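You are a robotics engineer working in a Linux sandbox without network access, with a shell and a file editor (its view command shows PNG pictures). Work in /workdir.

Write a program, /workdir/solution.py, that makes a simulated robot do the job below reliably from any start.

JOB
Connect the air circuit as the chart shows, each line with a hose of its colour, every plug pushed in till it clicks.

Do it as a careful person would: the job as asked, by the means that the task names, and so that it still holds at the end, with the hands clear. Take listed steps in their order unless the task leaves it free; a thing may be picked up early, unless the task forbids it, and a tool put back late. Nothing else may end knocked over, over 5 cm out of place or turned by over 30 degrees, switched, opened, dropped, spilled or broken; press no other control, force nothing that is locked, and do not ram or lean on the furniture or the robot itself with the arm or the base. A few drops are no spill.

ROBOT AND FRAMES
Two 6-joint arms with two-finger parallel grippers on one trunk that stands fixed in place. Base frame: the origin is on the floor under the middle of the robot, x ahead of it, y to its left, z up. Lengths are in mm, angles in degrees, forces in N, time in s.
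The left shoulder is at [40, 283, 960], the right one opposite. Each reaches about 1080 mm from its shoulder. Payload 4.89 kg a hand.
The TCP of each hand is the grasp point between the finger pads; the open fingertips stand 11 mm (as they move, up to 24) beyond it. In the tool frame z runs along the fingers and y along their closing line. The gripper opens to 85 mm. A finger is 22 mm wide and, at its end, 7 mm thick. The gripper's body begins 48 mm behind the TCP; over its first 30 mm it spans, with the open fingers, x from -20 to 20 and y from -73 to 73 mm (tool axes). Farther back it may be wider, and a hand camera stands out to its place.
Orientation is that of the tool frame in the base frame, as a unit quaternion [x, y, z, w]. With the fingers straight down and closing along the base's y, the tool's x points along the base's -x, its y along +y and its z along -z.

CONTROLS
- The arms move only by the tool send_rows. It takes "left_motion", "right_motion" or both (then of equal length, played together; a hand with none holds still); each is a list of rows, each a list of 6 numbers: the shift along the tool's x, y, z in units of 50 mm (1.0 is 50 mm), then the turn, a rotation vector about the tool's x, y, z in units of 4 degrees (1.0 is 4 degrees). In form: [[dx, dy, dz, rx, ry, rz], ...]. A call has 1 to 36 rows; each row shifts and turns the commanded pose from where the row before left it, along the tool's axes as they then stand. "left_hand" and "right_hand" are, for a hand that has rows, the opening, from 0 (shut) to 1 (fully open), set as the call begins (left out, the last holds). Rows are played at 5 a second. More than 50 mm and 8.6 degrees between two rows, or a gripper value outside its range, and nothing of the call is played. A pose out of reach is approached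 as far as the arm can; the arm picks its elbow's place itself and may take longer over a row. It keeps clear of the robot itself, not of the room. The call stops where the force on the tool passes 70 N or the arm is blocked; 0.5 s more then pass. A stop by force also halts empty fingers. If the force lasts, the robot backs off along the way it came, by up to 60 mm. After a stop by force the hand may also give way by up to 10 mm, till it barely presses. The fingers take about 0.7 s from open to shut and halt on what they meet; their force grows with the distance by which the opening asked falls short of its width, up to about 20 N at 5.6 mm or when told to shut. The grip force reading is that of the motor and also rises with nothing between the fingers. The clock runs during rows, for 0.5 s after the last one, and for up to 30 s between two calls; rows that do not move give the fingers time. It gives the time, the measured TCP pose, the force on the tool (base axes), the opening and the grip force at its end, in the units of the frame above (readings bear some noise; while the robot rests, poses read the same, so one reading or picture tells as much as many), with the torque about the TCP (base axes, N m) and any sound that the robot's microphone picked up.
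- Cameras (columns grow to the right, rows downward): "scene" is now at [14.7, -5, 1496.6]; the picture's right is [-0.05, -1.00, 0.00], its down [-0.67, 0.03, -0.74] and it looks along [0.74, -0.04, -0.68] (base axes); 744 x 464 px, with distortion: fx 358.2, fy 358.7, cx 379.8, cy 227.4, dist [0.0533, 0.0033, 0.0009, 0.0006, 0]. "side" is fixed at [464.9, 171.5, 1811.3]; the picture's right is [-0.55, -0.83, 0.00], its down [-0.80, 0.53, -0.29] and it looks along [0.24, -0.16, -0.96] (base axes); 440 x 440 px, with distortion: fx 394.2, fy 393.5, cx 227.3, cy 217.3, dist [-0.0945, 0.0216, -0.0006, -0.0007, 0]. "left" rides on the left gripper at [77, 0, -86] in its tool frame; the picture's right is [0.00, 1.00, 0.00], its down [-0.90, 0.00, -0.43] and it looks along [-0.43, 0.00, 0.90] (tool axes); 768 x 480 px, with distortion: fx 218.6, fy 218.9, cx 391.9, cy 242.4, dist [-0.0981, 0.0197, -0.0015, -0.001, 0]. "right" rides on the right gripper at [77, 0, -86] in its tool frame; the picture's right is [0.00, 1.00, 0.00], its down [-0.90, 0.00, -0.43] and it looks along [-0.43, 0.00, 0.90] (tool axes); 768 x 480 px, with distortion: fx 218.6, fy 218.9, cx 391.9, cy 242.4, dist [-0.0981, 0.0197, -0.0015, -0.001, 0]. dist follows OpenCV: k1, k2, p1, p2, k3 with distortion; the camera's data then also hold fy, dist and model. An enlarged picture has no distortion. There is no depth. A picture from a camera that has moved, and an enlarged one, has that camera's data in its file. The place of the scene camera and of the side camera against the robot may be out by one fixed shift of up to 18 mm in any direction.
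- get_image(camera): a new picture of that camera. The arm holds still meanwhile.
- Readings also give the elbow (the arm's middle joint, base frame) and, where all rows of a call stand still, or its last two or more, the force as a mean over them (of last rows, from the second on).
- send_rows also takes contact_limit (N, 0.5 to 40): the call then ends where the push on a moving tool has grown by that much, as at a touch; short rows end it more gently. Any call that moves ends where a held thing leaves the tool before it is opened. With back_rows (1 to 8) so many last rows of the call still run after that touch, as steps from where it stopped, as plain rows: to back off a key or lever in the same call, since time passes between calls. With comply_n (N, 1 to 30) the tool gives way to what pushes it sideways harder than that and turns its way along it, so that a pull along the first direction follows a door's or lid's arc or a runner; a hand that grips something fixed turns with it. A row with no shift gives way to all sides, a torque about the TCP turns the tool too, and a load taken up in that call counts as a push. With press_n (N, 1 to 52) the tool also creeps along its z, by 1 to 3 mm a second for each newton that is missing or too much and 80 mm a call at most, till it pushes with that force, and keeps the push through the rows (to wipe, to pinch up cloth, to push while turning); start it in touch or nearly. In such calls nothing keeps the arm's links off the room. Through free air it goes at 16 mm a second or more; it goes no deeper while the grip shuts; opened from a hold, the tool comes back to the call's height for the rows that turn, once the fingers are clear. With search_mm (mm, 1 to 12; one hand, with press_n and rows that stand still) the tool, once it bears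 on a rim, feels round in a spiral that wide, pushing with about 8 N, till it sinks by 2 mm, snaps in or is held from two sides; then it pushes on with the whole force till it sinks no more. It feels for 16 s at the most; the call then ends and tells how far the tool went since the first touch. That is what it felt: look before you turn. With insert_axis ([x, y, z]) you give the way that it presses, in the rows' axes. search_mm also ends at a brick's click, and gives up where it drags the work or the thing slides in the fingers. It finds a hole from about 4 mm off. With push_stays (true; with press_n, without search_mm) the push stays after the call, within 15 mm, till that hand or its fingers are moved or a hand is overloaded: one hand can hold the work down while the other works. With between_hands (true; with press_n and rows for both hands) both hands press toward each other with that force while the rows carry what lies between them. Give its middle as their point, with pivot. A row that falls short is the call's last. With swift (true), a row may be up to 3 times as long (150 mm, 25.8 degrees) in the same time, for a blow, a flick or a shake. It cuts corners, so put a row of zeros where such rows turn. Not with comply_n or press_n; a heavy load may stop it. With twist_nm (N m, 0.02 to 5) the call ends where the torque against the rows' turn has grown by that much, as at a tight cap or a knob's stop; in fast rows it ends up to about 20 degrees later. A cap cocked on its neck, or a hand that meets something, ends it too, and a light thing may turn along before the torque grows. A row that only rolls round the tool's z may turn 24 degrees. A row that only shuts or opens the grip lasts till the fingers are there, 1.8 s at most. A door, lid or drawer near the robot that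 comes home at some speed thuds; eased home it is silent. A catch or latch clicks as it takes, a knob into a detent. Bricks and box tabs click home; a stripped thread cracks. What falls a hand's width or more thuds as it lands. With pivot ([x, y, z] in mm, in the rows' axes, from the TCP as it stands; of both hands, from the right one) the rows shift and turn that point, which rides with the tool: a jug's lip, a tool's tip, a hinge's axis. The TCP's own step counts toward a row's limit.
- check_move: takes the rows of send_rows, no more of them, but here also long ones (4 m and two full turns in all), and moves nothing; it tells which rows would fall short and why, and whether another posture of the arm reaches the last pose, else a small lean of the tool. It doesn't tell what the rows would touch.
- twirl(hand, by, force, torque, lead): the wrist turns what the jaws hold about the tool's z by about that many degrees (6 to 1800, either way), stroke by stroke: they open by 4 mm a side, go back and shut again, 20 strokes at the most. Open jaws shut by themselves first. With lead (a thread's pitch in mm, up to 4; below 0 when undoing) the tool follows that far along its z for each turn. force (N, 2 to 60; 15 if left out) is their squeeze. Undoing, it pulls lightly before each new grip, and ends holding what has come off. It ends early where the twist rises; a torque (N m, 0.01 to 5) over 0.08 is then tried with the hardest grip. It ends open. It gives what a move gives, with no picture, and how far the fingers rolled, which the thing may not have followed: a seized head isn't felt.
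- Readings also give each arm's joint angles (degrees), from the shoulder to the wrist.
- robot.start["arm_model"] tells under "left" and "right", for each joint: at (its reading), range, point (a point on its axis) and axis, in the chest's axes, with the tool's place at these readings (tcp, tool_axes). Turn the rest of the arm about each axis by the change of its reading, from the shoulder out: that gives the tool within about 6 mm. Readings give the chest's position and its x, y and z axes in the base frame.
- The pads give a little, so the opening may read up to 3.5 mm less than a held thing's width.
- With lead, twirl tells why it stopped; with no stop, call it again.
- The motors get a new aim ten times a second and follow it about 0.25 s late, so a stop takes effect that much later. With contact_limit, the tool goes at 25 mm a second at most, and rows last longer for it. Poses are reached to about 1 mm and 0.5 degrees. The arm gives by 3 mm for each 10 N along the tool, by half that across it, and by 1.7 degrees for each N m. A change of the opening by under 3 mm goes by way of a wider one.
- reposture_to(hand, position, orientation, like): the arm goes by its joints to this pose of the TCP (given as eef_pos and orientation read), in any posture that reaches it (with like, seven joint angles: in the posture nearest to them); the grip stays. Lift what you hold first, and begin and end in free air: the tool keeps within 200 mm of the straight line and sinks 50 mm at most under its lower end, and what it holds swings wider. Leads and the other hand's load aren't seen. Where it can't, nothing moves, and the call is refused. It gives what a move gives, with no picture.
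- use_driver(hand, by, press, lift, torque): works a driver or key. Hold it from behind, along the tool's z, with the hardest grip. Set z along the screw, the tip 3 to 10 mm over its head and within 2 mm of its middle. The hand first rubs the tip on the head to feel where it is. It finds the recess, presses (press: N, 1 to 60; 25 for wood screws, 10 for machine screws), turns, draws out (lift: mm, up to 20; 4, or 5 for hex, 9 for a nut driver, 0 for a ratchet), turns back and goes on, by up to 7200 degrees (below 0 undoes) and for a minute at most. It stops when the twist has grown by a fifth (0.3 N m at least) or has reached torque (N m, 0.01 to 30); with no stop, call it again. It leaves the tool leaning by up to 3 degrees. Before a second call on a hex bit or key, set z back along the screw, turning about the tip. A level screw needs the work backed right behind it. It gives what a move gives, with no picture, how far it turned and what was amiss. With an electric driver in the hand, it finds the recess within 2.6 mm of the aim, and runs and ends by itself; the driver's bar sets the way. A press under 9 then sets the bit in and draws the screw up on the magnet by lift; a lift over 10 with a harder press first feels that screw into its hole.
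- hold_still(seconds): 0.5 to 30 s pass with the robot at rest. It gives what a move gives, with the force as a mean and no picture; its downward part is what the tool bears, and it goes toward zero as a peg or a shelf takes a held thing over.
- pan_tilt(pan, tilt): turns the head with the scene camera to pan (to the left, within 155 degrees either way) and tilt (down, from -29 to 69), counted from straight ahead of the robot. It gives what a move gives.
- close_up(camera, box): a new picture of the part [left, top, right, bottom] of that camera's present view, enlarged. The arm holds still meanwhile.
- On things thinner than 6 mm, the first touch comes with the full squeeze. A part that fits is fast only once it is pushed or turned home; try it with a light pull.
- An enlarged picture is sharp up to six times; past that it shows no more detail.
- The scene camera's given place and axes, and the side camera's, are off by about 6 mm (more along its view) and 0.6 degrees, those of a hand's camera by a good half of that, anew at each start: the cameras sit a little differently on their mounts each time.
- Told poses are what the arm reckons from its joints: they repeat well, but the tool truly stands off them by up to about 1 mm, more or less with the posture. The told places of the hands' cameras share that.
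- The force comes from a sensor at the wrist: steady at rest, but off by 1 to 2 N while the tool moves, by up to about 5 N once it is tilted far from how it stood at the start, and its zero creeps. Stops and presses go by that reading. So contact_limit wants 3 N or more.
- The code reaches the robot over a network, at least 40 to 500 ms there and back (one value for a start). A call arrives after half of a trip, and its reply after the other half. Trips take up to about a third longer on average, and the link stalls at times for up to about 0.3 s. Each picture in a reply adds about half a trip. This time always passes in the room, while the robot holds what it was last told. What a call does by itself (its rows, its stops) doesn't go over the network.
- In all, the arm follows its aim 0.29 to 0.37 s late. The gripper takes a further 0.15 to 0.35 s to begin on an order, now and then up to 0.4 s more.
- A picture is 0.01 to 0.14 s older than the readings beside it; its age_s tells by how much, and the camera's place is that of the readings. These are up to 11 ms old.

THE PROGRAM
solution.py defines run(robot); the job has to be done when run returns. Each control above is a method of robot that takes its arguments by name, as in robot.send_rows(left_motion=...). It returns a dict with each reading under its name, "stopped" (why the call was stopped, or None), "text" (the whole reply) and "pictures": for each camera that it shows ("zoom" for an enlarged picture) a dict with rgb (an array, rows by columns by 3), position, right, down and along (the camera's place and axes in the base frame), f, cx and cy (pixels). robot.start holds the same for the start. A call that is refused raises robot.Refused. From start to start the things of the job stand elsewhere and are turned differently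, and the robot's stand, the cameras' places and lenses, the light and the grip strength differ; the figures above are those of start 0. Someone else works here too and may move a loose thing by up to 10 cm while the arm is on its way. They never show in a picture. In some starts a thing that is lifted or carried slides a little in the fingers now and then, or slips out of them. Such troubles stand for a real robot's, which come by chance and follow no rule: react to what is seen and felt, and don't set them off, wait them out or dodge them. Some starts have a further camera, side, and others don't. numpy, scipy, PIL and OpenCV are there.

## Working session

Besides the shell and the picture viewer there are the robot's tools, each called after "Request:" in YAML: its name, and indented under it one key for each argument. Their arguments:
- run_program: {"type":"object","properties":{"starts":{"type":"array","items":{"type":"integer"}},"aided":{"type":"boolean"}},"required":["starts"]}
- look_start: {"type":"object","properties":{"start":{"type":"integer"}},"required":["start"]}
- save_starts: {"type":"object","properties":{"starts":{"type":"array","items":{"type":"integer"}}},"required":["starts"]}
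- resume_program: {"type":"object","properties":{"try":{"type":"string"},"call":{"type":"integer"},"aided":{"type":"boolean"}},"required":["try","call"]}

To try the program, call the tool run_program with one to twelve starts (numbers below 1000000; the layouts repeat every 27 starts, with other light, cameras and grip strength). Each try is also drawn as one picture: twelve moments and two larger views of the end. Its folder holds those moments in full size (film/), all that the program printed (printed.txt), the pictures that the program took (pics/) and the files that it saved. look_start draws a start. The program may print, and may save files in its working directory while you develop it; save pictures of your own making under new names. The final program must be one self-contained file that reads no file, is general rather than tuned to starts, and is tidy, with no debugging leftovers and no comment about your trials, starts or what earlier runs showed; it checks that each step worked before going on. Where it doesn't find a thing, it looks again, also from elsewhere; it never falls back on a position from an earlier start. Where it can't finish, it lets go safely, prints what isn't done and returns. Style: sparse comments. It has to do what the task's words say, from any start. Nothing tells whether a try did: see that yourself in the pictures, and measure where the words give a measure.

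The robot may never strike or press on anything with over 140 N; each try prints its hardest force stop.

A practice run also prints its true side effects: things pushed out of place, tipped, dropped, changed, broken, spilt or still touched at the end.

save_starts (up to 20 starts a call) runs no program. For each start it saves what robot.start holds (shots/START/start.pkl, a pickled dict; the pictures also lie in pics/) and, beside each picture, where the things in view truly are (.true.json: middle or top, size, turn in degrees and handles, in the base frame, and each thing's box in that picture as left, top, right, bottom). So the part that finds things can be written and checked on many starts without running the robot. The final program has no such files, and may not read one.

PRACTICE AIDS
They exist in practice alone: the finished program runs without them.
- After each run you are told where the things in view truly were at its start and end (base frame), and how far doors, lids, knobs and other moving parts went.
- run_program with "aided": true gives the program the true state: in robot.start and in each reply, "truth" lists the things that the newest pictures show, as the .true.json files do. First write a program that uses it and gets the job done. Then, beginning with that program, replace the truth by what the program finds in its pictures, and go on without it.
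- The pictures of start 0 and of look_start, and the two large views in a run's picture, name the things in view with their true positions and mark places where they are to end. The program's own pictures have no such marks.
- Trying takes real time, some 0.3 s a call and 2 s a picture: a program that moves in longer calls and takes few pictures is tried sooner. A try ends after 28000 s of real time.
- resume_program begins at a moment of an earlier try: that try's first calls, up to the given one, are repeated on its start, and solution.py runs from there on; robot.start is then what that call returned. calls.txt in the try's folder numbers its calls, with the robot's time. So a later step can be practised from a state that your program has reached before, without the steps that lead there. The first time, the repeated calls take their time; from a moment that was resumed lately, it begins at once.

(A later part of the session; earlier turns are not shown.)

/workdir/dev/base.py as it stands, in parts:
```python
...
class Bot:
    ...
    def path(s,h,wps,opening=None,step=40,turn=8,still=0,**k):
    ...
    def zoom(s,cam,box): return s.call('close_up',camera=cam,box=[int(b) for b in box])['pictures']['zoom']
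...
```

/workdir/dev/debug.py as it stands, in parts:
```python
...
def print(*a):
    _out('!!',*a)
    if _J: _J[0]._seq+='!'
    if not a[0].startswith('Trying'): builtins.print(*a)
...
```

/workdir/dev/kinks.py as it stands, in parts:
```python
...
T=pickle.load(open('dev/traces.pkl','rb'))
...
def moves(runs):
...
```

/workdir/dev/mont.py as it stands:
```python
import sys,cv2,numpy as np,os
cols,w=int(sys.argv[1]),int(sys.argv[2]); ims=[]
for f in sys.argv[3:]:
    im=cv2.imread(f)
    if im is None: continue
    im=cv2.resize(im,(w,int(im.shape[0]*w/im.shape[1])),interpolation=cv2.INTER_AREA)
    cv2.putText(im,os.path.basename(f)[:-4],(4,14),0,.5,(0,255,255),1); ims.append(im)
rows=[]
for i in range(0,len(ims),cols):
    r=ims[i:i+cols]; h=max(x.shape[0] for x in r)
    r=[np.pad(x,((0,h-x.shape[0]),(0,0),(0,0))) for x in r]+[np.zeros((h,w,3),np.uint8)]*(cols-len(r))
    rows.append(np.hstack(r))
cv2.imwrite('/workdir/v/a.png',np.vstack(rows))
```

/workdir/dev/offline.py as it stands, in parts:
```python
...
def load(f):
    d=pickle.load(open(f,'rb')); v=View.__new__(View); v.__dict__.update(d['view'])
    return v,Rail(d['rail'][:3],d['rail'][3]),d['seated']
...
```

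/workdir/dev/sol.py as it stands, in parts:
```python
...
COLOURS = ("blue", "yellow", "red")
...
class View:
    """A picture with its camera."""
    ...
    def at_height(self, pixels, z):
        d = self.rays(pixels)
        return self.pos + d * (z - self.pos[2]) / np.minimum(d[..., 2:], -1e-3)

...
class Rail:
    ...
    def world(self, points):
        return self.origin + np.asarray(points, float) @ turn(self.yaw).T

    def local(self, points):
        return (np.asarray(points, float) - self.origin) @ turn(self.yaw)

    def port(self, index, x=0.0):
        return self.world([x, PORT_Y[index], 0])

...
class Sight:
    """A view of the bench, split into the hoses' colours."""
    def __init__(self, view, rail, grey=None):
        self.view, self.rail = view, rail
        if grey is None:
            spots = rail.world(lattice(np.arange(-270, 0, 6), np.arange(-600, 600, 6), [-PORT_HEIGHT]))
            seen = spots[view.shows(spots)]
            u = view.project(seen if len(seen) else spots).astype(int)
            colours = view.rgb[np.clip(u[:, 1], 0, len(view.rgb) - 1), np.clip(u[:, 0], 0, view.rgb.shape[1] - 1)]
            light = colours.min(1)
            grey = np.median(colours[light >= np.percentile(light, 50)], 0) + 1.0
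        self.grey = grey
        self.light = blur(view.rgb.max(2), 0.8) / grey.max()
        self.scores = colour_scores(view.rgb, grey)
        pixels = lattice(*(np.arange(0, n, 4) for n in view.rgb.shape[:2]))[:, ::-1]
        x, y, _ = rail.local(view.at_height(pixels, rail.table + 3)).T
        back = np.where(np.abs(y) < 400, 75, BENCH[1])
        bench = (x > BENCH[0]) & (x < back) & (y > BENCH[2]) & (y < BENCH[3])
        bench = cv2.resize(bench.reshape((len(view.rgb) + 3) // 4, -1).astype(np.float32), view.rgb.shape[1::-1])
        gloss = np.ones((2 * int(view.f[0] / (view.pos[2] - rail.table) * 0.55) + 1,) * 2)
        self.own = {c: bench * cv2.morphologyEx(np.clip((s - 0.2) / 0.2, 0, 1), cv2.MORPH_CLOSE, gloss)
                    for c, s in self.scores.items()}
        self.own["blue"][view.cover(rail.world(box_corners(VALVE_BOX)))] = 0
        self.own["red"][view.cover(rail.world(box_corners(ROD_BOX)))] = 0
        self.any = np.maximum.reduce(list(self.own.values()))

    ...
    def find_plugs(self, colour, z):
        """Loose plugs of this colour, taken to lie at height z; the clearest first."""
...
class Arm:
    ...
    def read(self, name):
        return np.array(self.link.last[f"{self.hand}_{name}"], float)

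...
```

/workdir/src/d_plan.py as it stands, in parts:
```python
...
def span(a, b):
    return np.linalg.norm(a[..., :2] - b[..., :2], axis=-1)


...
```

```bash
cd /workdir && cat dev/offline.py; ls runs/016_start94818/pics | grep -E "^20[5-9]"; cat runs/016_start94818/pics/208_zoom.json
```

```text
import sys,pickle,time,types
sys.path.insert(0,'/workdir')
src=''.join(open(f'/workdir/src/{n}.py').read() for n in 'a_geom b_see c_arm d_plan e_job'.split())
open('/workdir/dev/sol.py','w').write(src)
from dev.sol import *
import dev.sol as sol
np.set_printoptions(precision=1,suppress=True,linewidth=170)
LINES=[('blue',0,2),('blue',3,5),('yellow',1,4),('red',6,8),('red',7,9)]
def fake(start,rail,seated={}):
    r=types.SimpleNamespace(start=pickle.load(open(f'/workdir/shots/{start%27}/start.pkl','rb')))
    j=Job(r); j.rail=rail; j.lines=LINES; j.seated=dict(seated)
    for a in j.arms: a.mouths={p:rail.port(p) for p in range(10) if a.slack(rail.port(p,SEATED),0.,LEAN)>20}
    return j
def load(f):
    d=pickle.load(open(f,'rb')); v=View.__new__(View); v.__dict__.update(d['view'])
    return v,Rail(d['rail'][:3],d['rail'][3]),d['seated']
def show(j,m):
    if m is None: return None
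    return (m.arm.hand,m.hose.colour,'plug' if m.plug else 'hose',j.rail.local(m.grasp[:3]),m.grasp[3:],m.port if m.goal is None else (j.rail.local(m.goal[:3]),m.goal[3:]),round(float(m.cost),0))
206_zoom.json
206_zoom.png
209_zoom.json
209_zoom.pngcat: runs/016_start94818/pics/208_zoom.json: No such file or directory
```

```bash
cd /workdir && cat > /tmp/r1.py <<'E'
import sys; sys.path.insert(0,'/workdir')
from dev.offline import *
import json
from PIL import Image
R='runs/016_start94818'
v0,rail,seated=load(R+'/s10.pkl')
d=json.load(open(R+'/pics/209_zoom.json')); print(d)
d['rgb']=np.array(Image.open(R+'/pics/209_zoom.png').convert('RGB'))
v=View(d)
s=Sight(v,rail)
print(s.grey)
print([(rail.local(p.pos),p.yaw,p.score) for p in s.find_plugs('red',rail.table+7)])
print([(rail.local(p.pos),p.yaw,p.score) for p in s.find_plugs('blue',rail.table+7)])
cv2.imwrite('v/a.png',np.hstack([s.own['red'],s.own['blue']])*255)
E
python3 /tmp/r1.py
```

```text
{'position': [707.5, -219.5, 861.5], 'right': [0.0024, 1.0, -0.0008], 'down': [0.7671, -0.0013, 0.6416], 'along': [0.6416, -0.0022, -0.7671], 'f': 1277.4, 'cx': 389.0, 'cy': -32.9, 'age_s': 0.103}
[125. 123. 108.]
[(array([  -1.2, -252.8,  -31. ]), np.float64(-14.475165194028477), 0.83806664198637)]
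[][ WARN:0@0.697] global loadsave.cpp:1063 imwrite_ Unsupported depth image for selected encoder is fallbacked to CV_8U.
```

```bash
cd /workdir && ls runs/016_start94818/pics | grep png | tr '\n' ' '; sed -n 195,215p runs/016_start94818/calls.txt; tail -3 runs/016_start94818/calls.txt
```

```text
000_left.png 000_right.png 000_scene.png 000_side.png 004_scene.png 005_zoom.png 006_zoom.png 009_zoom.png 011_zoom.png 014_zoom.png 017_zoom.png 019_zoom.png 023_zoom.png 026_zoom.png 028_zoom.png 031_zoom.png 032_zoom.png 034_zoom.png 039_zoom.png 043_zoom.png 056_zoom.png 057_zoom.png 058_zoom.png 061_zoom.png 064_zoom.png 075_zoom.png 076_zoom.png 077_zoom.png 080_zoom.png 084_zoom.png 096_zoom.png 097_zoom.png 098_zoom.png 100_zoom.png 104_zoom.png 107_zoom.png 110_zoom.png 121_zoom.png 122_zoom.png 123_zoom.png 126_zoom.png 128_zoom.png 131_zoom.png 134_zoom.png 145_zoom.png 146_zoom.png 147_zoom.png 149_zoom.png 153_zoom.png 156_zoom.png 159_zoom.png 170_zoom.png 171_zoom.png 172_zoom.png 174_zoom.png 177_zoom.png 181_zoom.png 183_zoom.png 194_zoom.png 195_zoom.png 196_zoom.png 200_zoom.png 203_zoom.png 206_zoom.png 209_zoom.png 217_zoom.png 218_zoom.png 219_zoom.png 222_zoom.png 225_zoom.png 228_zoom.png 230_zoom.png 241_zoom.png 242_zoom.png 243_zoom.png 247_zoom.png 249_zoom.png 250_zoom.png 251_zoom.png 253_zoom.png 256_zoom.png 265_zoom.png 266_zoom.png 267_zoom.png 270_zoom.png 273_zoom.png 276_zoom.png 280_zoom.png 290_zoom.png 291_zoom.png 292_zoom.png 295_zoom.png 298_zoom.png 301_zoom.png 303_zoom.png 314_zoom.png 315_zoom.png 316_zoom.png 318_zoom.png 320_zoom.png 323_zoom.png 326_zoom.png 336_zoom.png 337_zoom.png 338_zoom.png 340_zoom.png 343_zoom.png 347_zoom.png 349_zoom.png 357_zoom.png 359_zoom.png 361_zoom.png 365_zoom.png 195 539.8 s send_rows
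196 541.8 s send_rows
197 543.7 s send_rows
198 546.6 s send_rows
199 549.7 s send_rows
200 552.7 s send_rows
201 554.8 s send_rows
202 558.5 s send_rows
203 559.1 s close_up
204 559.8 s close_up
205 560.6 s close_up
206 566.8 s send_rows
207 572.1 s send_rows
208 572.6 s close_up
209 578.2 s send_rows
210 578.7 s close_up
211 579.5 s close_up
212 580.1 s close_up
213 587.8 s send_rows
214 588.3 s close_up
215 591.3 s send_rows
317 886.9 s send_rows
318 887.4 s close_up
319 892.0 s send_rows
```

```bash
cd /workdir && sed -i 's/209_zoom/247_zoom/g' /tmp/r1.py && cat >> /tmp/r1.py <<'E'
cv2.imwrite('v/a.png',np.hstack([np.dstack([s.own['red']*255]*3),v.rgb[:,:,::-1]]).astype(np.uint8))
E
python3 /tmp/r1.py
```

```text
{'position': [613.8, 222.7, 951.3], 'right': [0.892, -0.4522, -0.0007], 'down': [-0.4077, -0.8051, 0.4308], 'along': [-0.1953, -0.3839, -0.9024], 'f': 590.1, 'cx': 382.1, 'cy': 561.9, 'age_s': 0.093}
[158. 154. 142.]
[]
[(array([-197.8,  147.6,  -31. ]), np.float64(-100.68806283997816), 1.2231048561558935)][ WARN:0@0.396] global loadsave.cpp:1063 imwrite_ Unsupported depth image for selected encoder is fallbacked to CV_8U.
```

View /workdir/v/a.png

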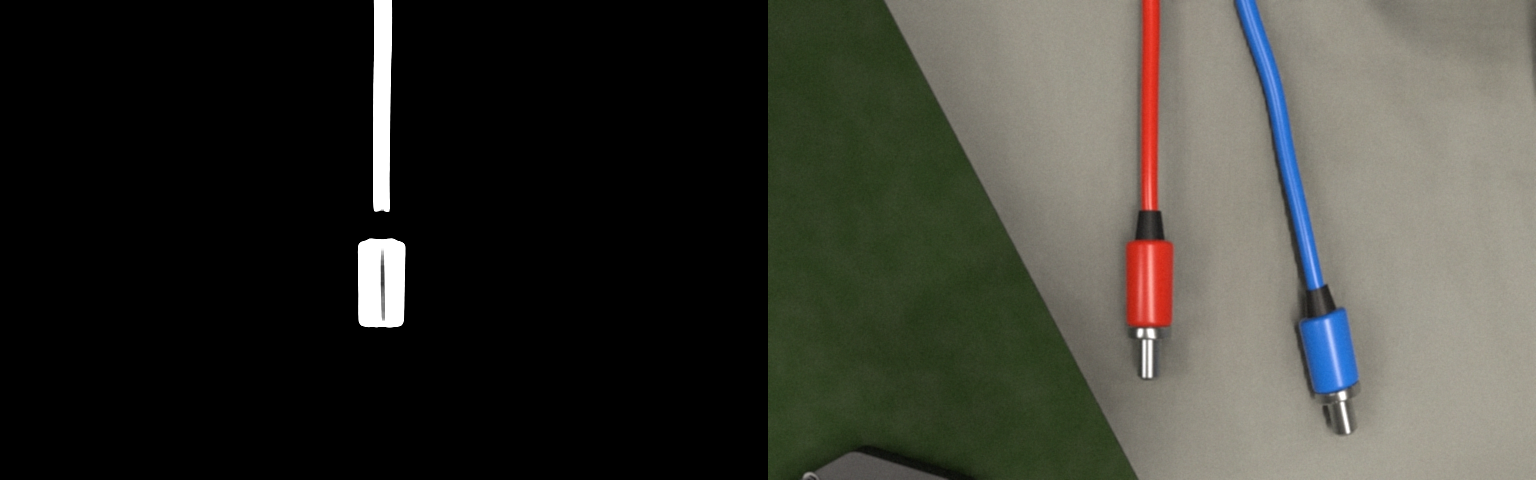

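```bash
cd /workdir && cat > /tmp/r2.py <<'E'
import sys; sys.path.insert(0,'/workdir')
from dev.offline import *
import json,glob
from PIL import Image
import importlib.util
src=open('dev/sol.py').read()
open('/tmp/sol2.py','w').write(src.replace('* 0.55) + 1','* 0.9) + 1'))
sys.path.insert(0,'/tmp'); import sol2
n=0; sc=[]
for R in sorted(glob.glob('runs/016_*')+glob.glob('runs/015_*'))[int(sys.argv[1])::2]:
    try: v0,rail,seated=load(R+'/s01.pkl')
    except Exception: continue
    print(R,'top scale',round(v0.f[0]/(v0.pos[2]-rail.table),2),flush=True)
    for f in sorted(glob.glob(R+'/pics/*zoom.json')):
        d=json.load(open(f))
        if not 940<d['position'][2]<965: continue
        d['rgb']=np.array(Image.open(f[:-4]+'png').convert('RGB'))
        out=[]
        for M in (sol,sol2):
            v=M.View(d); s=M.Sight(v,rail)
            mid=v.at_height(np.array([384,240.]),rail.table+7)
            out.append(sorted((c,round(p.score,2)) for c in COLOURS for p in s.find_plugs(c,rail.table+7) if np.linalg.norm(p.pos-mid)<25))
        n+=1
        if [a[0] for a in out[0]]!=[a[0] for a in out[1]] or any(abs(a[1]-b[1])>0.08 for a,b in zip(*out)): print(f,round(v.f[0]/(v.pos[2]-rail.table),2),out,flush=True)
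print(n)
E
(python3 /tmp/r2.py 0 > /tmp/o0 2>&1 &  sleep 3; python3 /tmp/r2.py 1 > /tmp/o1 2>&1; wait); cat /tmp/o0 /tmp/o1
```

```text
runs/015_start1000 top scale 1.0
runs/015_start1000/pics/090_zoom.json 2.92 [[('red', 1.13)], [('red', 1.25)]]
runs/015_start2027 top scale 1.05
runs/015_start4055 top scale 0.98
runs/015_start6002 top scale 1.05
runs/015_start8110 top scale 1.09
runs/016_start120118 top scale 1.1
runs/016_start145418 top scale 1.09
runs/016_start18914 top scale 1.06
runs/016_start221302 top scale 1.09
runs/016_start271902 top scale 1.06
runs/016_start69517 top scale 1.09
159
runs/015_start10813 top scale 1.15
runs/015_start13517 top scale 1.04
runs/015_start3000 top scale 1.04
runs/015_start5002 top scale 1.0
runs/015_start7029 top scale 1.09
runs/015_start9002 top scale 1.12
runs/016_start12164 top scale 1.05
runs/016_start170718 top scale 1.2
runs/016_start196019 top scale 1.04
runs/016_start196019/pics/153_zoom.json 2.83 [[('red', 1.16)], [('red', 1.25)]]
runs/016_start246591 top scale 1.11
runs/016_start44217 top scale 1.07
runs/016_start94818 top scale 1.1
runs/016_start94818/pics/247_zoom.json 2.79 [[], [('red', 1.23)]]
runs/016_start94818/pics/295_zoom.json 2.79 [[('red', 1.14)], [('red', 1.23)]]
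169
```

```bash
cd /workdir && sed -i 's/\* 0.55) + 1/* 0.8) + 1/' src/b_see.py && grep -E "survey|MOVE|stopped|!!" runs/016_start221302/log.txt | cut -c1-210
```

```text
[47] survey 1  [('b', [1.09, 1.25], 305, 0), ('b', [1.06, 1.18], 305, 2), ('y', [1.17, 1.25], 305, 0), ('r', [1.25, 1.24], 305, 0), ('r', [1.06, 1.19], 305, 0)]
[47] MOVE shift right red plug [] [-101.  -25.] 89.0 -> (array([-235., -120.]), 130.0) cost -349
[89] survey 2  [('b', [1.02, 1.24], 305, 0), ('b', [1.19, 1.16], 305, 2), ('y', [1.19, 1.23], 305, 0), ('r', [1.18, 1.24], 305, 0), ('r', [1.2, 1.22], 305, 0)]
[89] MOVE shift left blue plug [] [-69. 151.] 100.0 -> (array([-175.,  180.]), 81.0) cost -344
[134] survey 3  [('b', [1.24, 1.07], 305, 0), ('b', [1.23, 1.21], 305, 2), ('y', [1.24, 1.19], 310, 0), ('r', [1.21, 1.25], 305, 0), ('r', [1.25, 1.23], 310, 0)]
[134] MOVE connect left yellow plug [] [-48. 348.] 97.0 -> 1 cost 41
[186] survey 4  [('b', [1.24, 1.05], 305, 0), ('b', [1.22, 1.22], 305, 2), ('y', [1.22, 1], 325, 0), ('r', [1.25, 1.23], 310, 0), ('r', [1.21, 1.25], 305, 0)]
[186] MOVE connect left yellow plug [1] [-57.  41.] -48.0 -> 4 cost 5
[230] survey 5  [('b', [1.25, 1.09], 305, 0), ('b', [1.17, 1.22], 305, 2), ('y', [1, 4], 330, 0), ('r', [1.25, 1.25], 310, 0), ('r', [1.22, 1.23], 305, 0)]
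[230] MOVE connect left blue plug [] [-175.  182.] -100.0 -> 2 cost 96
[278] survey 6  [('b', [2, 1.25], 305, 0), ('b', [1.22, 1.22], 305, 2), ('y', [1, 4], 330, 1), ('r', [1.25, 1.25], 305, 0), ('r', [1.22, 1.23], 305, 0)]
[278] MOVE connect left blue plug [2] [-153.  447.] 88.0 -> 0 cost 19
      send_rows stopped in row 7 (left hand): the force on the tool changed by as much as was asked; the c [] [[-1.2, -0.5, -0.1]]
      send_rows stopped in row 5 (left hand): it sank and bears again, or is held from two sides; the comm ['heard: snap'] [[-3.2, -0.7, -0.1]]
stopped in row 5 (left hand): it sank and bears again, or is held from two sides; the commanded pose is now the measured one
[328] survey 7  [('b', [0, 2], 330, 0), ('b', [1.14, 1.22], 305, 2), ('y', [4, 1], 330, 1), ('r', [1.17, 1.25], 305, 0), ('r', [1.23, 1.24], 310, 0)]
[328] MOVE shift right blue hose [] [ -39. -192.] -107.0 -> (array([-175., -120.]), -71.0) cost -495
[374] survey 8  [('b', [0, 2], 330, 0), ('b', [1.19, 1.22], 305, 3), ('y', [1, 4], 330, 1), ('r', [1.2, 1.23], 305, 0), ('r', [1.22, 1.23], 305, 0)]
[374] MOVE connect right red plug [] [-173.   32.] -81.0 -> 8 cost 28
[422] survey 9  [('b', [0, 2], 330, 0), ('b', [1.17, 1.22], 305, 3), ('y', [1, 4], 330, 1), ('r', [8, 1.23], 320, 0), ('r', [1.18, 1.24], 305, 0)]
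[422] MOVE connect left red plug [8] [-225.   79.] 112.0 -> 6 cost 23
[474] survey 10  [('b', [0, 2], 330, 0), ('b', [1.2, 1.23], 305, 3), ('y', [1, 4], 330, 1), ('r', [8, 6], 325, 0), ('r', [1.23, 1.23], 305, 0)]
[474] MOVE shift left blue plug [] [-194.  -71.] 118.0 -> (array([-235.,  330.]), 101.0) cost -549
[524] survey 11 FLAWS [('b', [2, 0], 330, 0), ('b', [1.01, 1.25], 305, 1), ('y', [1, 4], 330, 1), ('r', [8, 6], 325, 0), ('r', [1.09], 295, 0)]
[535] survey 12 FLAWS [('b', [2, 0], 330, 0), ('b', [1.06, 1.24], 305, 1), ('y', [1, 4], 330, 1), ('r', [6, 8], 325, 0), ('r', [1.05], 300, 0)]
[541] survey 13 FLAWS [('b', [0, 2], 340, 0), ('b', [1.16, 1.24], 305, 1), ('y', [1, 4], 330, 1), ('r', [6, 8], 345, 0), ('r', [1.07], 305, 0)]
[541] MOVE shift right red hose [] [ -81. -103.] 107.0 -> (array([-175., -270.]), 105.0) cost -1090
[586] survey 14  [('b', [2, 0], 330, 0), ('b', [1.19, 1.22], 305, 0), ('y', [4, 1], 330, 1), ('r', [6, 8], 320, 0), ('r', [1.09, 0.72], 305, 0)]
[586] MOVE connect left blue plug [] [-177.   -4.] -79.0 -> 5 cost 16
[638] survey 15 FLAWS [('b', [0, 2], 330, 0), ('b', [5, 1.25], 315, 0), ('y', [4, 1], 330, 1), ('r', [6, 8], 315, 0), ('r', [1.06], 305, 0)]
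[649] survey 16  [('b', [2, 0], 330, 0), ('b', [5, 1.22], 310, 0), ('y', [1, 4], 330, 1), ('r', [8, 6], 325, 0), ('r', [1.01, 0.78], 305, 0)]
[649] MOVE connect left blue plug [5] [-222.  248.] 115.0 -> 3 cost 23
[704] survey 17 FLAWS [('b', [0, 2], 330, 0), ('b', [3, 5], 325, 0), ('y', [1, 4], 330, 2), ('r', [6, 8], 315, 0), ('r', [1.07], 305, 0)]
[716] survey 18 FLAWS [('b', [0, 2], 330, 0), ('b', [5, 3], 325, 0), ('y', [1, 4], 330, 2), ('r', [8, 6], 320, 0), ('r', [1.07], 305, 0)]
[722] survey 19  [('b', [0, 2], 340, 0), ('b', [3, 5], 340, 0), ('y', [1, 4], 330, 2), ('r', [8, 6], 345, 0), ('r', [0.89, 0.85], 310, 0)]
[722] MOVE shift right red plug [] [-126. -305.] 133.0 -> (array([ -15., -420.]), 128.0) cost -954
      send_rows stopped in row 12 (right hand): the force on the tool changed by as much as was asked; the [] [[0.6, -0.4, 0.7]]
[765] survey 20  [('b', [2, 0], 330, 0), ('b', [3, 5], 325, 0), ('y', [1, 4], 330, 3), ('r', [8, 6], 320, 0), ('r', [1.19, 0.89], 300, 0)]
[765] MOVE shift right red hose [] [ -92. -222.] 114.0 -> (array([-135., -270.]), 128.0) cost -756
[805] survey 21  [('b', [0, 2], 330, 0), ('b', [5, 3], 325, 0), ('y', [1, 4], 330, 2), ('r', [6, 8], 320, 0), ('r', [1.19, 0.99], 340, 0)]
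[805] MOVE shift right red hose [] [ -87. -386.] 126.0 -> (array([ -75., -450.]), 103.0) cost -616
[849] survey 22  [('b', [2, 0], 330, 0), ('b', [3, 5], 325, 0), ('y', [1, 4], 330, 2), ('r', [6, 8], 325, 0), ('r', [1.18, 1.02], 300, 0)]
[849] MOVE connect right red plug [] [-143. -210.] 93.0 -> 7 cost 145
[902] survey 23  [('b', [0, 2], 330, 0), ('b', [5, 3], 325, 0), ('y', [1, 4], 330, 2), ('r', [6, 8], 325, 0), ('r', [7, 1.2], 305, 0)]
[902] MOVE connect right red plug [7] [-131. -311.] -51.0 -> 9 cost 13
```

```bash
cd /workdir && R=runs/016_start221302; python3 dev/mont.py 2 900 $R/s07.png $R/s08.png $R/s10.png $R/s11.png $R/s13.png $R/s14.png $R/s19.png $R/s20.png $R/s21.png $R/s22.png $R/s23.png
```

```text
(no output)
```

View /workdir/v/a.png

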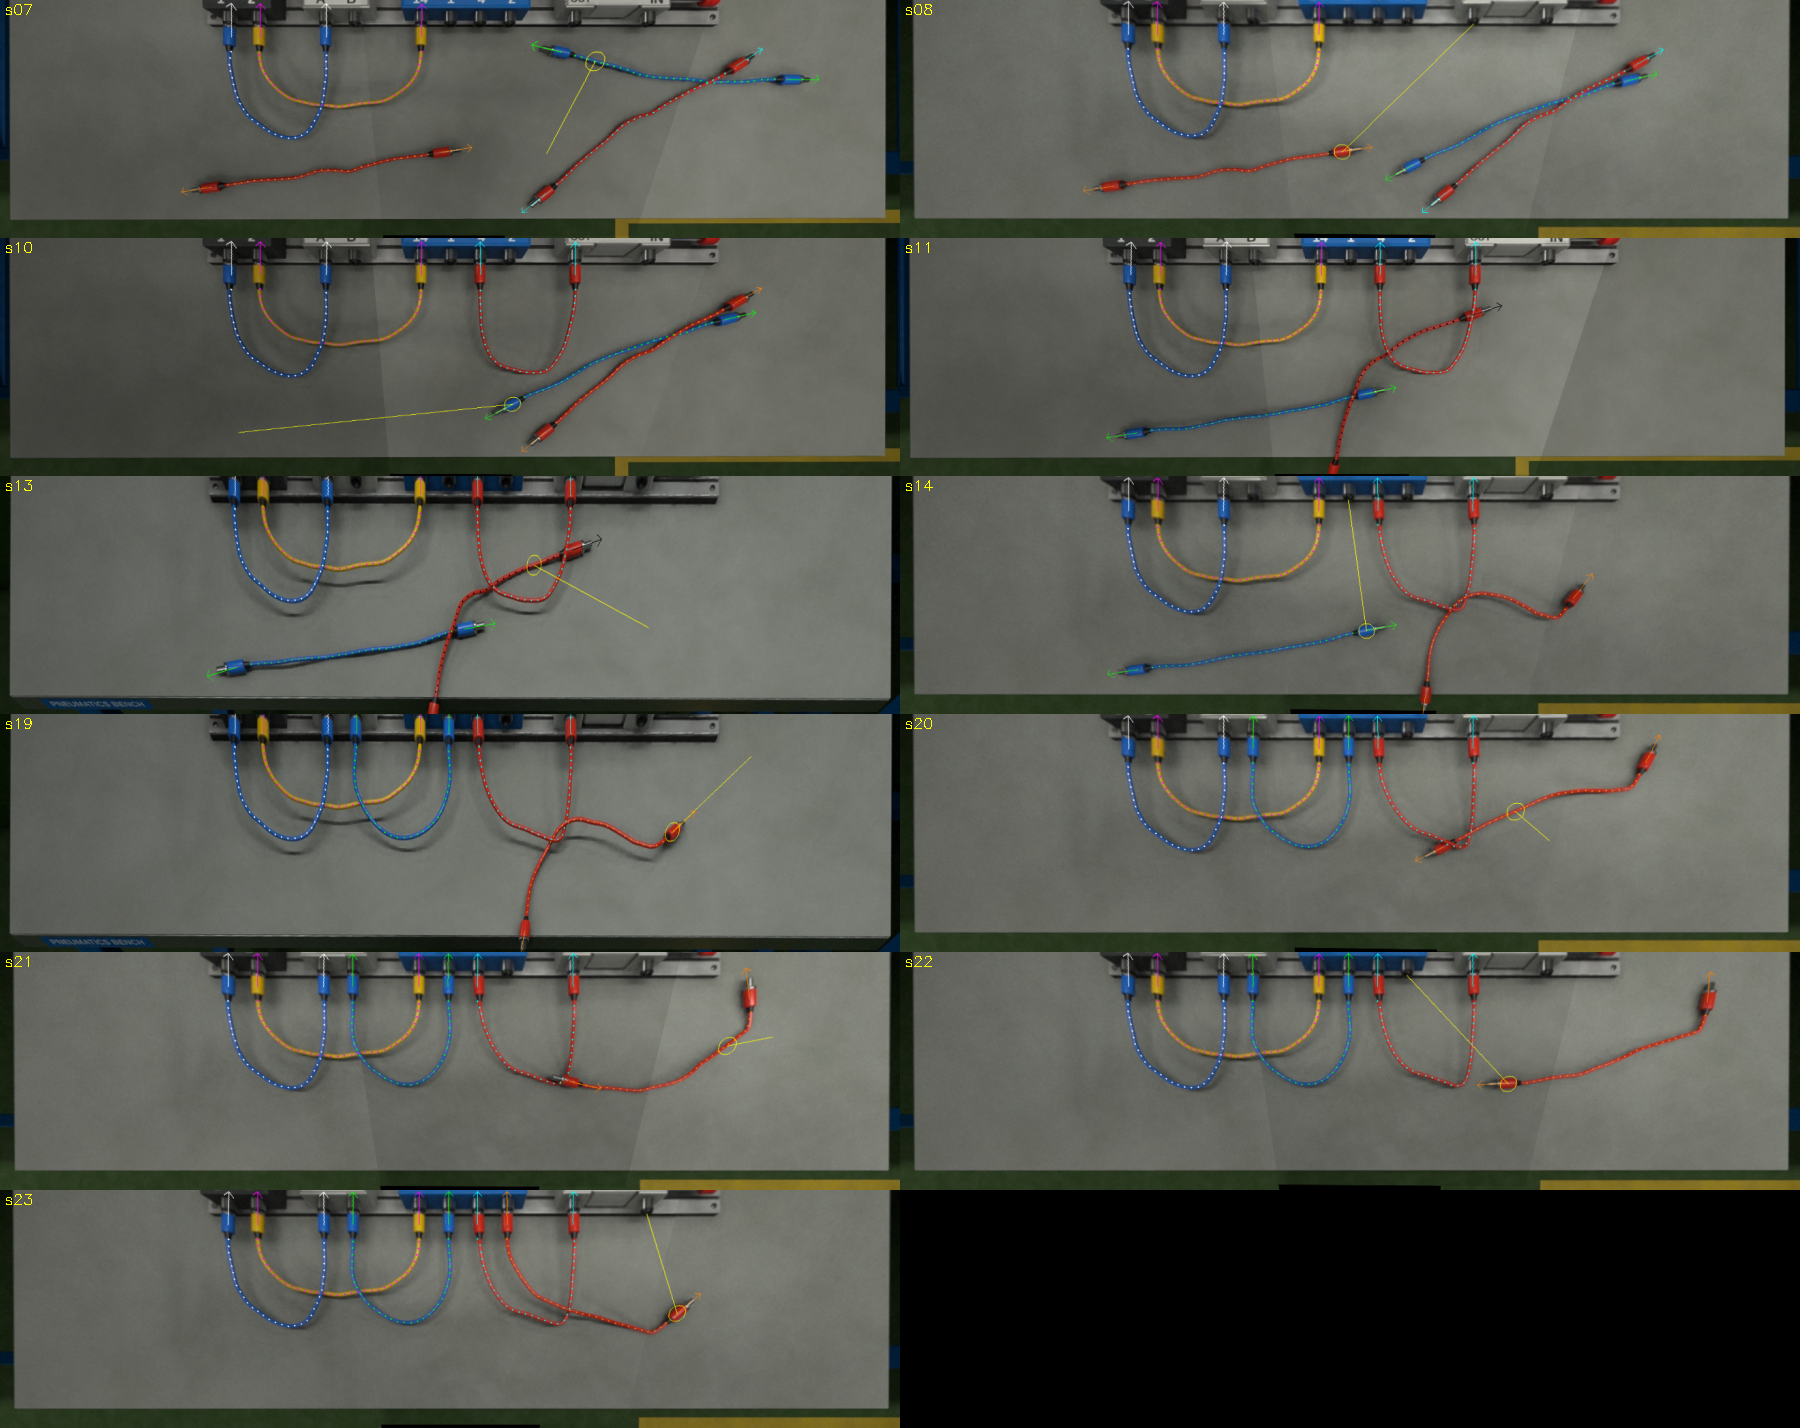

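```bash
cd /workdir && cat dev/cache.py dev/kinks.py dev/why.py; (time python3 dev/cache.py 016) 2>&1 | tail -5
```

```text
"""trace all saved surveys once -> dev/traces.pkl"""
import os; os.environ['OMP_NUM_THREADS']='1'; os.environ['OPENBLAS_NUM_THREADS']='1'
import sys,glob,re; sys.path.insert(0,'/workdir')
from dev.offline import *
cv2.setNumThreads(1)
def one(f):
    st=int(f.split('start')[1].split('/')[0])
    v,rail,seated=load(f); j=fake(st,rail,seated)
    return f,(rail,seated,j.trace(Sight(v,rail)))
if __name__=='__main__':
    from multiprocessing import Pool
    T=pickle.load(open('dev/traces.pkl','rb')) if os.path.exists('dev/traces.pkl') else {}
    fs=[]
    for d in [d for r in sys.argv[1:] for d in sorted(glob.glob(f'runs/{r}_*'))]:
        prev=False
        for l in open(d+'/log.txt'):
            m=re.search(r'survey (\d+)',l)
            if m and not prev: fs.append(f'{d}/s{int(m[1]):02d}.pkl')
            prev=bool(m)
    T.update(Pool(2).map(one,[f for f in fs if f not in T])); pickle.dump(T,open('dev/traces.pkl','wb')); print(len(T))
import sys,glob,re; sys.path.insert(0,'/workdir')
from dev.offline import *
T=pickle.load(open('dev/traces.pkl','rb'))
def kink(h):
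    y=np.unwrap(yaw_of(h.line[3:]-h.line[:-3]),period=360); return np.abs(y[6:]-y[:-6]).max() if len(y)>7 else 0
def moves(runs):
  for d in [d for r in runs for d in sorted(glob.glob(f'runs/{r}_*'))]:
    cur=None; pend=None; prev=False
    for l in open(d+'/log.txt'):
        m=re.search(r'survey (\d+)',l)
        if m and not prev:
            f=f'{d}/s{int(m[1]):02d}.pkl'
            if pend: yield cur,f,pend
            cur=f; pend=None
        prev=bool(m)
        if 'MOVE' in l: pend=l
        if 'Trying' in l: pend=None
if __name__=='__main__':
  rows=[]
  for a,b,l in moves(sys.argv[1:]):
    m=re.search(r'MOVE (\w+) (\w+) (\w+) (\w+) \[(.*?)\] \[(.*?)\] (\S+) -> (.*) cost',l)
    kind,hand,col,what,ports,g,yaw,goal=m.groups()
    rail,seated,H=T[a]; g=rail.world([*map(float,g.split()),-31])
    h=min((h for h in H if h.colour==col),key=lambda h:min(span(h.line,g).min(),min(span(e.pos,g) for e in h.ends)))
    if kind=='shift':
        x=[float(v) for v in re.findall(r'-?\d+\.',goal)]; goal=rail.world([x[0],x[1],-31]); turnd=x[2]-float(yaw)
    elif kind=='connect': goal=rail.port(int(goal),-15); turnd=-float(yaw)
    else: continue
    h2=min((h for h in T[b][2] if h.colour==col),key=lambda h:min(span(h.line,goal).min(),min(span(e.pos,goal) for e in h.ends)))
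    if len(h.ends)<2: continue
    if kind=='connect' and ports: continue
    tail=max(h.ends,key=lambda e:span(e.pos,g)+1000*(e.port is not None)); ch=span(tail.pos,g)
    _,pushed=trail(tail.pos[None],g,goal[None],.95*ch,max(ch,330*(what=='plug')))
    mind=span(between(g,goal,20),tail.pos).min()
    rows.append((kink(h2)-kink(h),a[5:],kind,what,ports,round(kink(h)),round(kink(h2)),'pushed',round(float(pushed[0])),'chord',round(ch),round(mind),'dist',round(span(g,goal)),'turn',round(turnd),'minX',round(min(rail.local(h2.line)[:,0].min(),min(rail.local(e.pos)[0] for e in h2.ends))),len(h2.ends)))
  for r in sorted(rows,reverse=True):
    if r[2]=='shift' and (r[0]>14 or r[8]>12 or r[-2]<-250) or r[6]>55 or r[-2]<-250: print(*r[1:])
  print(len(rows))
import sys; sys.path.insert(0,'/workdir')
from dev.offline import *
f=sys.argv[1]; st=int(f.split('start')[1].split('/')[0])
v,rail,seated=load(f); j=fake(st,rail,seated); j.hoses=j.trace(Sight(v,rail)); P=Planner(j)
for h in P.begun+P.loose:
    c=sorted(P.connects(h),key=lambda m:m.cost); b=P.trouble(h,P.lays[h],([m.cost] for m in c))[0]
    print(h.colour,h.ports,'covered',h.covered,'before',round(b),[rail.local(e.pos)[:2].round() for e in h.ends])
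    for m in c[:2]+sorted(P.shifts(h,b),key=lambda m:m.cost)[:4]: print('   ',m.kind,show(j,m))
464

real	1m59.588s
user	3m51.356s
sys	0m1.472s
```

```bash
cd /workdir && cat > dev/collat.py <<'E'
import sys; sys.path.insert(0,'/workdir')
from dev.kinks import *
rows=[]
for a,b,l in moves(sys.argv[1:]):
    m=re.search(r'MOVE (\w+) (\w+) (\w+) (\w+) \[(.*?)\] \[(.*?)\] (\S+) -> (.*) cost',l)
    kind,hand,col,what,ports,g,yaw,goal=m.groups()
    rail,seated,H=T[a]; g=rail.world([*map(float,g.split()),-31])
    h=min((h for h in H if h.colour==col),key=lambda h:min(span(h.line,g).min(),min(span(e.pos,g) for e in h.ends)))
    if kind=='shift':
        x=[float(v) for v in re.findall(r'-?\d+\.',goal)]; goal=rail.world([x[0],x[1],-31])
    elif kind=='connect': goal=rail.port(int(goal),-15)
    else: continue
    worst=0
    for o in H:
        if o is h or o.ports: continue
        for e in o.ends:
            worst=max(worst,min([span(e.pos,e2.pos) for o2 in T[b][2] if o2.colour==o.colour for e2 in o2.ends]+[300]))
    rows.append((h.covered>0,round(worst),a[5:],kind,what,ports,round(span(g,goal)),h.covered))
for r in sorted(rows,reverse=True):
    if r[0] or r[1]>25: print(*r)
print(len(rows))
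E
python3 dev/collat.py 014 015 016; python3 dev/kinks.py 016; python3 dev/why.py runs/016_start221302/s10.pkl;  python3 dev/why.py runs/016_start221302/s07.pkl
```

```text
True 300 015_start5002/s01.pkl shift plug  599 2
True 238 016_start221302/s10.pkl shift plug  403 3
True 133 015_start9002/s07.pkl connect plug 8 180 1
True 124 015_start9002/s04.pkl connect plug  332 1
True 116 016_start145418/s03.pkl connect plug  142 5
True 105 016_start69517/s11.pkl connect plug  160 4
True 89 014_start12/s07.pkl shift plug  109 2
True 80 016_start246591/s01.pkl shift plug  340 4
True 77 015_start5002/s14.pkl connect plug  299 2
True 60 014_start0/s01.pkl shift plug  339 4
True 58 015_start8110/s06.pkl shift hose  141 2
True 51 016_start69517/s08.pkl shift plug  95 4
True 50 014_start0/s07.pkl shift hose  121 4
True 44 016_start246591/s06.pkl shift hose  56 4
True 27 014_start12/s22.pkl shift hose 6 61 1
True 26 015_start8110/s14.pkl shift hose  240 3
True 26 014_start12/s19.pkl connect plug  114 3
True 24 014_start0/s09.pkl shift hose  121 2
True 22 014_start15/s04.pkl connect plug 2 178 2
True 17 015_start9002/s05.pkl shift hose 8 33 2
True 13 015_start3000/s01.pkl shift plug  335 1
True 12 014_start12/s06.pkl shift plug  173 2
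True 9 014_start12/s08.pkl connect plug  156 2
True 7 015_start8110/s07.pkl shift plug  239 1
True 4 016_start18914/s11.pkl shift hose 1 29 7
True 4 015_start9002/s06.pkl shift hose 8 35 2
True 4 014_start12/s20.pkl shift hose 6 28 1
True 3 016_start221302/s07.pkl shift hose  154 2
True 3 016_start196019/s05.pkl shift hose  70 1
True 2 014_start15/s03.pkl connect plug  186 3
True 2 014_start12/s21.pkl shift hose 6 41 2
True 1 014_start12/s17.pkl shift plug  35 3
True 1 014_start12/s15.pkl shift plug  27 2
True 0 015_start9002/s10.pkl shift hose  75 2
True 0 014_start25/s14.pkl shift hose 3 58 4
True 0 014_start15/s15.pkl shift hose  50 2
True 0 014_start15/s14.pkl shift hose  71 2
True 0 014_start15/s13.pkl shift plug  256 2
True 0 014_start12/s16.pkl shift plug  35 1
True 0 014_start12/s14.pkl shift plug  30 3
True 0 014_start12/s13.pkl shift plug  28 2
True 0 014_start12/s12.pkl shift plug  28 2
True 0 014_start12/s11.pkl shift plug  38 3
True 0 014_start12/s10.pkl shift plug  26 3
True 0 014_start12/s09.pkl shift plug  29 3
True 0 014_start0/s22.pkl shift plug  273 1
False 300 016_start69517/s01.pkl shift plug  642 0
False 300 014_start0/s08.pkl shift hose  337 0
False 265 015_start5002/s08.pkl connect plug  241 0
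False 256 016_start221302/s14.pkl connect plug  164 0
False 247 016_start69517/s04.pkl connect plug  238 0
False 227 016_start12164/s10.pkl connect plug  431 0
False 226 016_start18914/s10.pkl connect plug  431 0
False 93 014_start16/s02.pkl connect plug  200 0
False 72 015_start1000/s03.pkl connect plug  296 0
False 37 014_start15/s06.pkl connect plug  119 0
427
016_start12164/s13.pkl shift hose 1 37 60 pushed 59 chord 174 108 dist 83 turn -28 minX -216 2
016_start221302/s02.pkl shift plug  14 24 pushed 13 chord 335 305 dist 110 turn -19 minX -175 2
016_start69517/s05.pkl shift hose 1 24 28 pushed 31 chord 221 179 dist 58 turn 22 minX -131 2
016_start271902/s04.pkl connect plug  16 20 pushed 48 chord 339 277 dist 273 turn -87 minX -251 2
016_start221302/s22.pkl connect plug  52 56 pushed 0 chord 315 315 dist 197 turn -93 minX -158 2
016_start271902/s09.pkl shift hose 0 22 25 pushed 59 chord 216 149 dist 108 turn -43 minX -238 2
016_start69517/s12.pkl shift hose 7 26 28 pushed 13 chord 193 170 dist 42 turn 6 minX -128 2
016_start18914/s12.pkl shift hose 1 22 23 pushed 32 chord 215 172 dist 46 turn -32 minX -193 2
016_start246591/s07.pkl shift hose  24 10 pushed 23 chord 239 204 dist 36 turn 28 minX -246 2
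110
blue [] covered 3 before 778 [array([ -70., -382.]), array([-194.,  -71.])]
    connect ('left', 'blue', 'plug', array([-193.7,  -70.6,  -31. ]), array([118.2,  15. ]), 3, 464.0)
    connect ('left', 'blue', 'plug', array([-193.7,  -70.6,  -31. ]), array([118.2,  15. ]), 5, 1201.0)
    shift ('left', 'blue', 'plug', array([-193.7,  -70.6,  -31. ]), array([118.2,   0. ]), (array([-235.,  330.,  -31.]), array([101.,   0.])), -549.0)
    shift ('left', 'blue', 'plug', array([-193.7,  -70.6,  -31. ]), array([-61.8,   0. ]), (array([-235.,  330.,  -31.]), array([-79.,   0.])), -549.0)
    shift ('right', 'blue', 'plug', array([-193.7,  -70.6,  -31. ]), array([118.2,   0. ]), (array([-235.,  -30.,  -31.]), array([115.4,   0. ])), 69.0)
    shift ('right', 'blue', 'plug', array([-193.7,  -70.6,  -31. ]), array([-61.8,   0. ]), (array([-235.,  -30.,  -31.]), array([-64.6,   0. ])), 69.0)
red [] covered 0 before 776 [array([ -46., -396.]), array([-234., -119.])]
    connect ('right', 'red', 'plug', array([-234., -119.,  -31.]), array([130.5,  15. ]), 7, 1087.0)
    connect ('left', 'red', 'plug', array([-234., -119.,  -31.]), array([130.5,  15. ]), 7, 1115.0)
    shift ('left', 'red', 'plug', array([-234., -119.,  -31.]), array([-49.5,   0. ]), (array([-235.,  540.,  -31.]), array([-84.3,   0. ])), -150.0)
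    shift ('left', 'red', 'plug', array([-234., -119.,  -31.]), array([130.5,   0. ]), (array([-235.,  540.,  -31.]), array([95.7,  0. ])), -140.0)
    shift ('right', 'red', 'plug', array([-234., -119.,  -31.]), array([130.5,   0. ]), (array([-235., -150.,  -31.]), array([127.6,   0. ])), -20.0)
    shift ('right', 'red', 'plug', array([-234., -119.,  -31.]), array([-49.5,   0. ]), (array([-235., -150.,  -31.]), array([-52.4,   0. ])), -20.0)
blue [] covered 2 before 1005 [array([ -27., -142.]), array([ -67., -473.])]
    connect ('right', 'blue', 'plug', array([ -67. , -473.3,  -31. ]), array([-90.4,  15. ]), 5, 1787.0)
    connect ('left', 'blue', 'plug', array([ -27.2, -142.4,  -31. ]), array([76.5, 15. ]), 3, inf)
    shift ('right', 'blue', 'hose', array([ -39.3, -192.3,  -33. ]), array([-106.5,    0. ]), (array([-175., -120.,  -31.]), array([-71.,   0.])), -495.0)
    shift ('right', 'blue', 'hose', array([ -39.3, -192.3,  -33. ]), array([73.5,  0. ]), (array([-175., -120.,  -31.]), array([109.,   0.])), -495.0)
    shift ('right', 'blue', 'hose', array([ -47.4, -226.3,  -33. ]), array([-105.5,    0. ]), (array([-175., -150.,  -31.]), array([-69.1,   0. ])), -394.0)
    shift ('right', 'blue', 'hose', array([ -47.4, -226.3,  -33. ]), array([74.5,  0. ]), (array([-175., -150.,  -31.]), array([110.9,   0. ])), -394.0)
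red [] covered 0 before 755 [array([ -47., -398.]), array([-233., -120.])]
    connect ('right', 'red', 'plug', array([-233.5, -119.6,  -31. ]), array([129.4,  15. ]), 6, 675.0)
    connect ('left', 'red', 'plug', array([-233.5, -119.6,  -31. ]), array([129.4,  15. ]), 6, 699.0)
    shift ('right', 'red', 'hose', array([-109.3, -287.6,  -33. ]), array([120.4,   0. ]), (array([-155., -300.,  -31.]), array([113.5,   0. ])), -107.0)
    shift ('right', 'red', 'hose', array([-109.3, -287.6,  -33. ]), array([-59.6,   0. ]), (array([-155., -300.,  -31.]), array([-66.5,   0. ])), -107.0)
    shift ('right', 'red', 'hose', array([-101.1, -300.1,  -33. ]), array([122.4,   0. ]), (array([-155., -300.,  -31.]), array([113.8,   0. ])), -94.0)
    shift ('right', 'red', 'hose', array([-101.1, -300.1,  -33. ]), array([-57.6,   0. ]), (array([-155., -300.,  -31.]), array([-66.2,   0. ])), -94.0)
red [] covered 0 before 609 [array([-174.,   33.]), array([-225.,  368.])]
    connect ('right', 'red', 'plug', array([-173.7,   33. ,  -31. ]), array([-80.6,  15. ]), 8, 629.0)
    connect ('left', 'red', 'plug', array([-173.7,   33. ,  -31. ]), array([-80.6,  15. ]), 8, 666.0)
    shift ('left', 'red', 'plug', array([-173.7,   33. ,  -31. ]), array([99.4,  0. ]), (array([-175.,    0.,  -31.]), array([97.6,  0. ])), -8.0)
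    shift ('left', 'red', 'plug', array([-173.7,   33. ,  -31. ]), array([-80.6,   0. ]), (array([-175.,    0.,  -31.]), array([-82.4,   0. ])), -8.0)
    shift ('left', 'red', 'plug', array([-224.7,  368.1,  -31. ]), array([99.1,  0. ]), (array([-235.,  480.,  -31.]), array([97.7,  0. ])), -5.0)
    shift ('left', 'red', 'plug', array([-224.7,  368.1,  -31. ]), array([-80.9,   0. ]), (array([-235.,  480.,  -31.]), array([-82.3,   0. ])), -5.0)
```

```bash
cd /workdir && python3 dev/mont.py 2 900 runs/016_start69517/s0{1,2,4,5}.png runs/016_start12164/s1{0,1}.png runs/016_start18914/s1{0,1}.png runs/016_start145418/s0{3,4}.png runs/016_start69517/s1{1,2}.png runs/016_start246591/s0{1,2}.png; grep -E "survey|MOVE|!!" runs/016_start69517/log.txt | cut -c1-190 | head -16
```

```text
[47] survey 1  [('b', [1.22, 1.21], 305, 0), ('b', [1.12, 1.21], 305, 0), ('y', [1.17, 1.21], 305, 2), ('r', [1.24, 1.18], 305, 0), ('r', [1.18, 1.19], 305, 2)]
[47] MOVE shift right red plug [] [-121.   62.] -109.0 -> (array([-235., -570.]), -102.0) cost -607
[112] survey 2  [('b', [1.24, 1.22], 305, 0), ('b', [1.17, 1.21], 305, 0), ('y', [1.2, 1.21], 305, 0), ('r', [1.05, 1.25], 305, 0), ('r', [1.19, 1.17], 305, 2)]
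[112] MOVE connect left blue plug [] [-222.  419.] 90.0 -> 0 cost 23
[164] survey 3  [('b', [0, 1.17], 325, 0), ('b', [1.19, 1.23], 305, 0), ('y', [1.23, 1.2], 305, 0), ('r', [1.09, 1.24], 305, 0), ('r', [1.23, 1.22], 305, 2)]
[164] MOVE connect left blue plug [0] [-220.   88.] -110.0 -> 2 cost 23
[217] survey 4  [('b', [0, 2], 330, 0), ('b', [1.2, 1.22], 305, 0), ('y', [1.24, 1.23], 305, 0), ('r', [1.01, 1.24], 305, 0), ('r', [1.22, 1.17], 305, 2)]
[217] MOVE connect left yellow plug [] [-119.   66.] 79.0 -> 1 cost 25
[271] survey 5  [('b', [0, 2], 325, 1), ('b', [1.2, 1.22], 305, 0), ('y', [1, 1.22], 325, 0), ('r', [1.25, 1.19], 305, 0), ('r', [1.21, 1.12], 305, 1)]
[271] MOVE shift left yellow hose [1] [-151.  106.] -107.0 -> (array([-95., 120.]), -85.0) cost -880
[314] survey 6  [('b', [0, 2], 325, 1), ('b', [1.22, 1.23], 305, 0), ('y', [1.25, 1], 325, 0), ('r', [1.25, 1.21], 305, 0), ('r', [1.22, 1.22], 305, 1)]
[314] MOVE connect left yellow plug [1] [-89.  29.] -60.0 -> 4 cost 8
[362] survey 7  [('b', [2, 0], 325, 1), ('b', [1.2, 1.23], 305, 0), ('y', [4, 1], 330, 0), ('r', [1.25, 1.22], 305, 0), ('r', [1.23, 1.15], 305, 2)]
[362] MOVE shift right blue plug [] [-132. -459.] -101.0 -> (array([-235., -570.]), -119.0) cost -336
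[408] survey 8  [('b', [2, 0], 330, 1), ('b', [1.03, 1.25], 300, 0), ('y', [4, 1], 330, 0), ('r', [1.22, 1.19], 305, 0), ('r', [1.18, 1.21], 305, 4)]
[408] MOVE shift right red plug [] [ -23. -446.] 107.0 -> (array([ -35., -540.]), 98.0) cost -290
```

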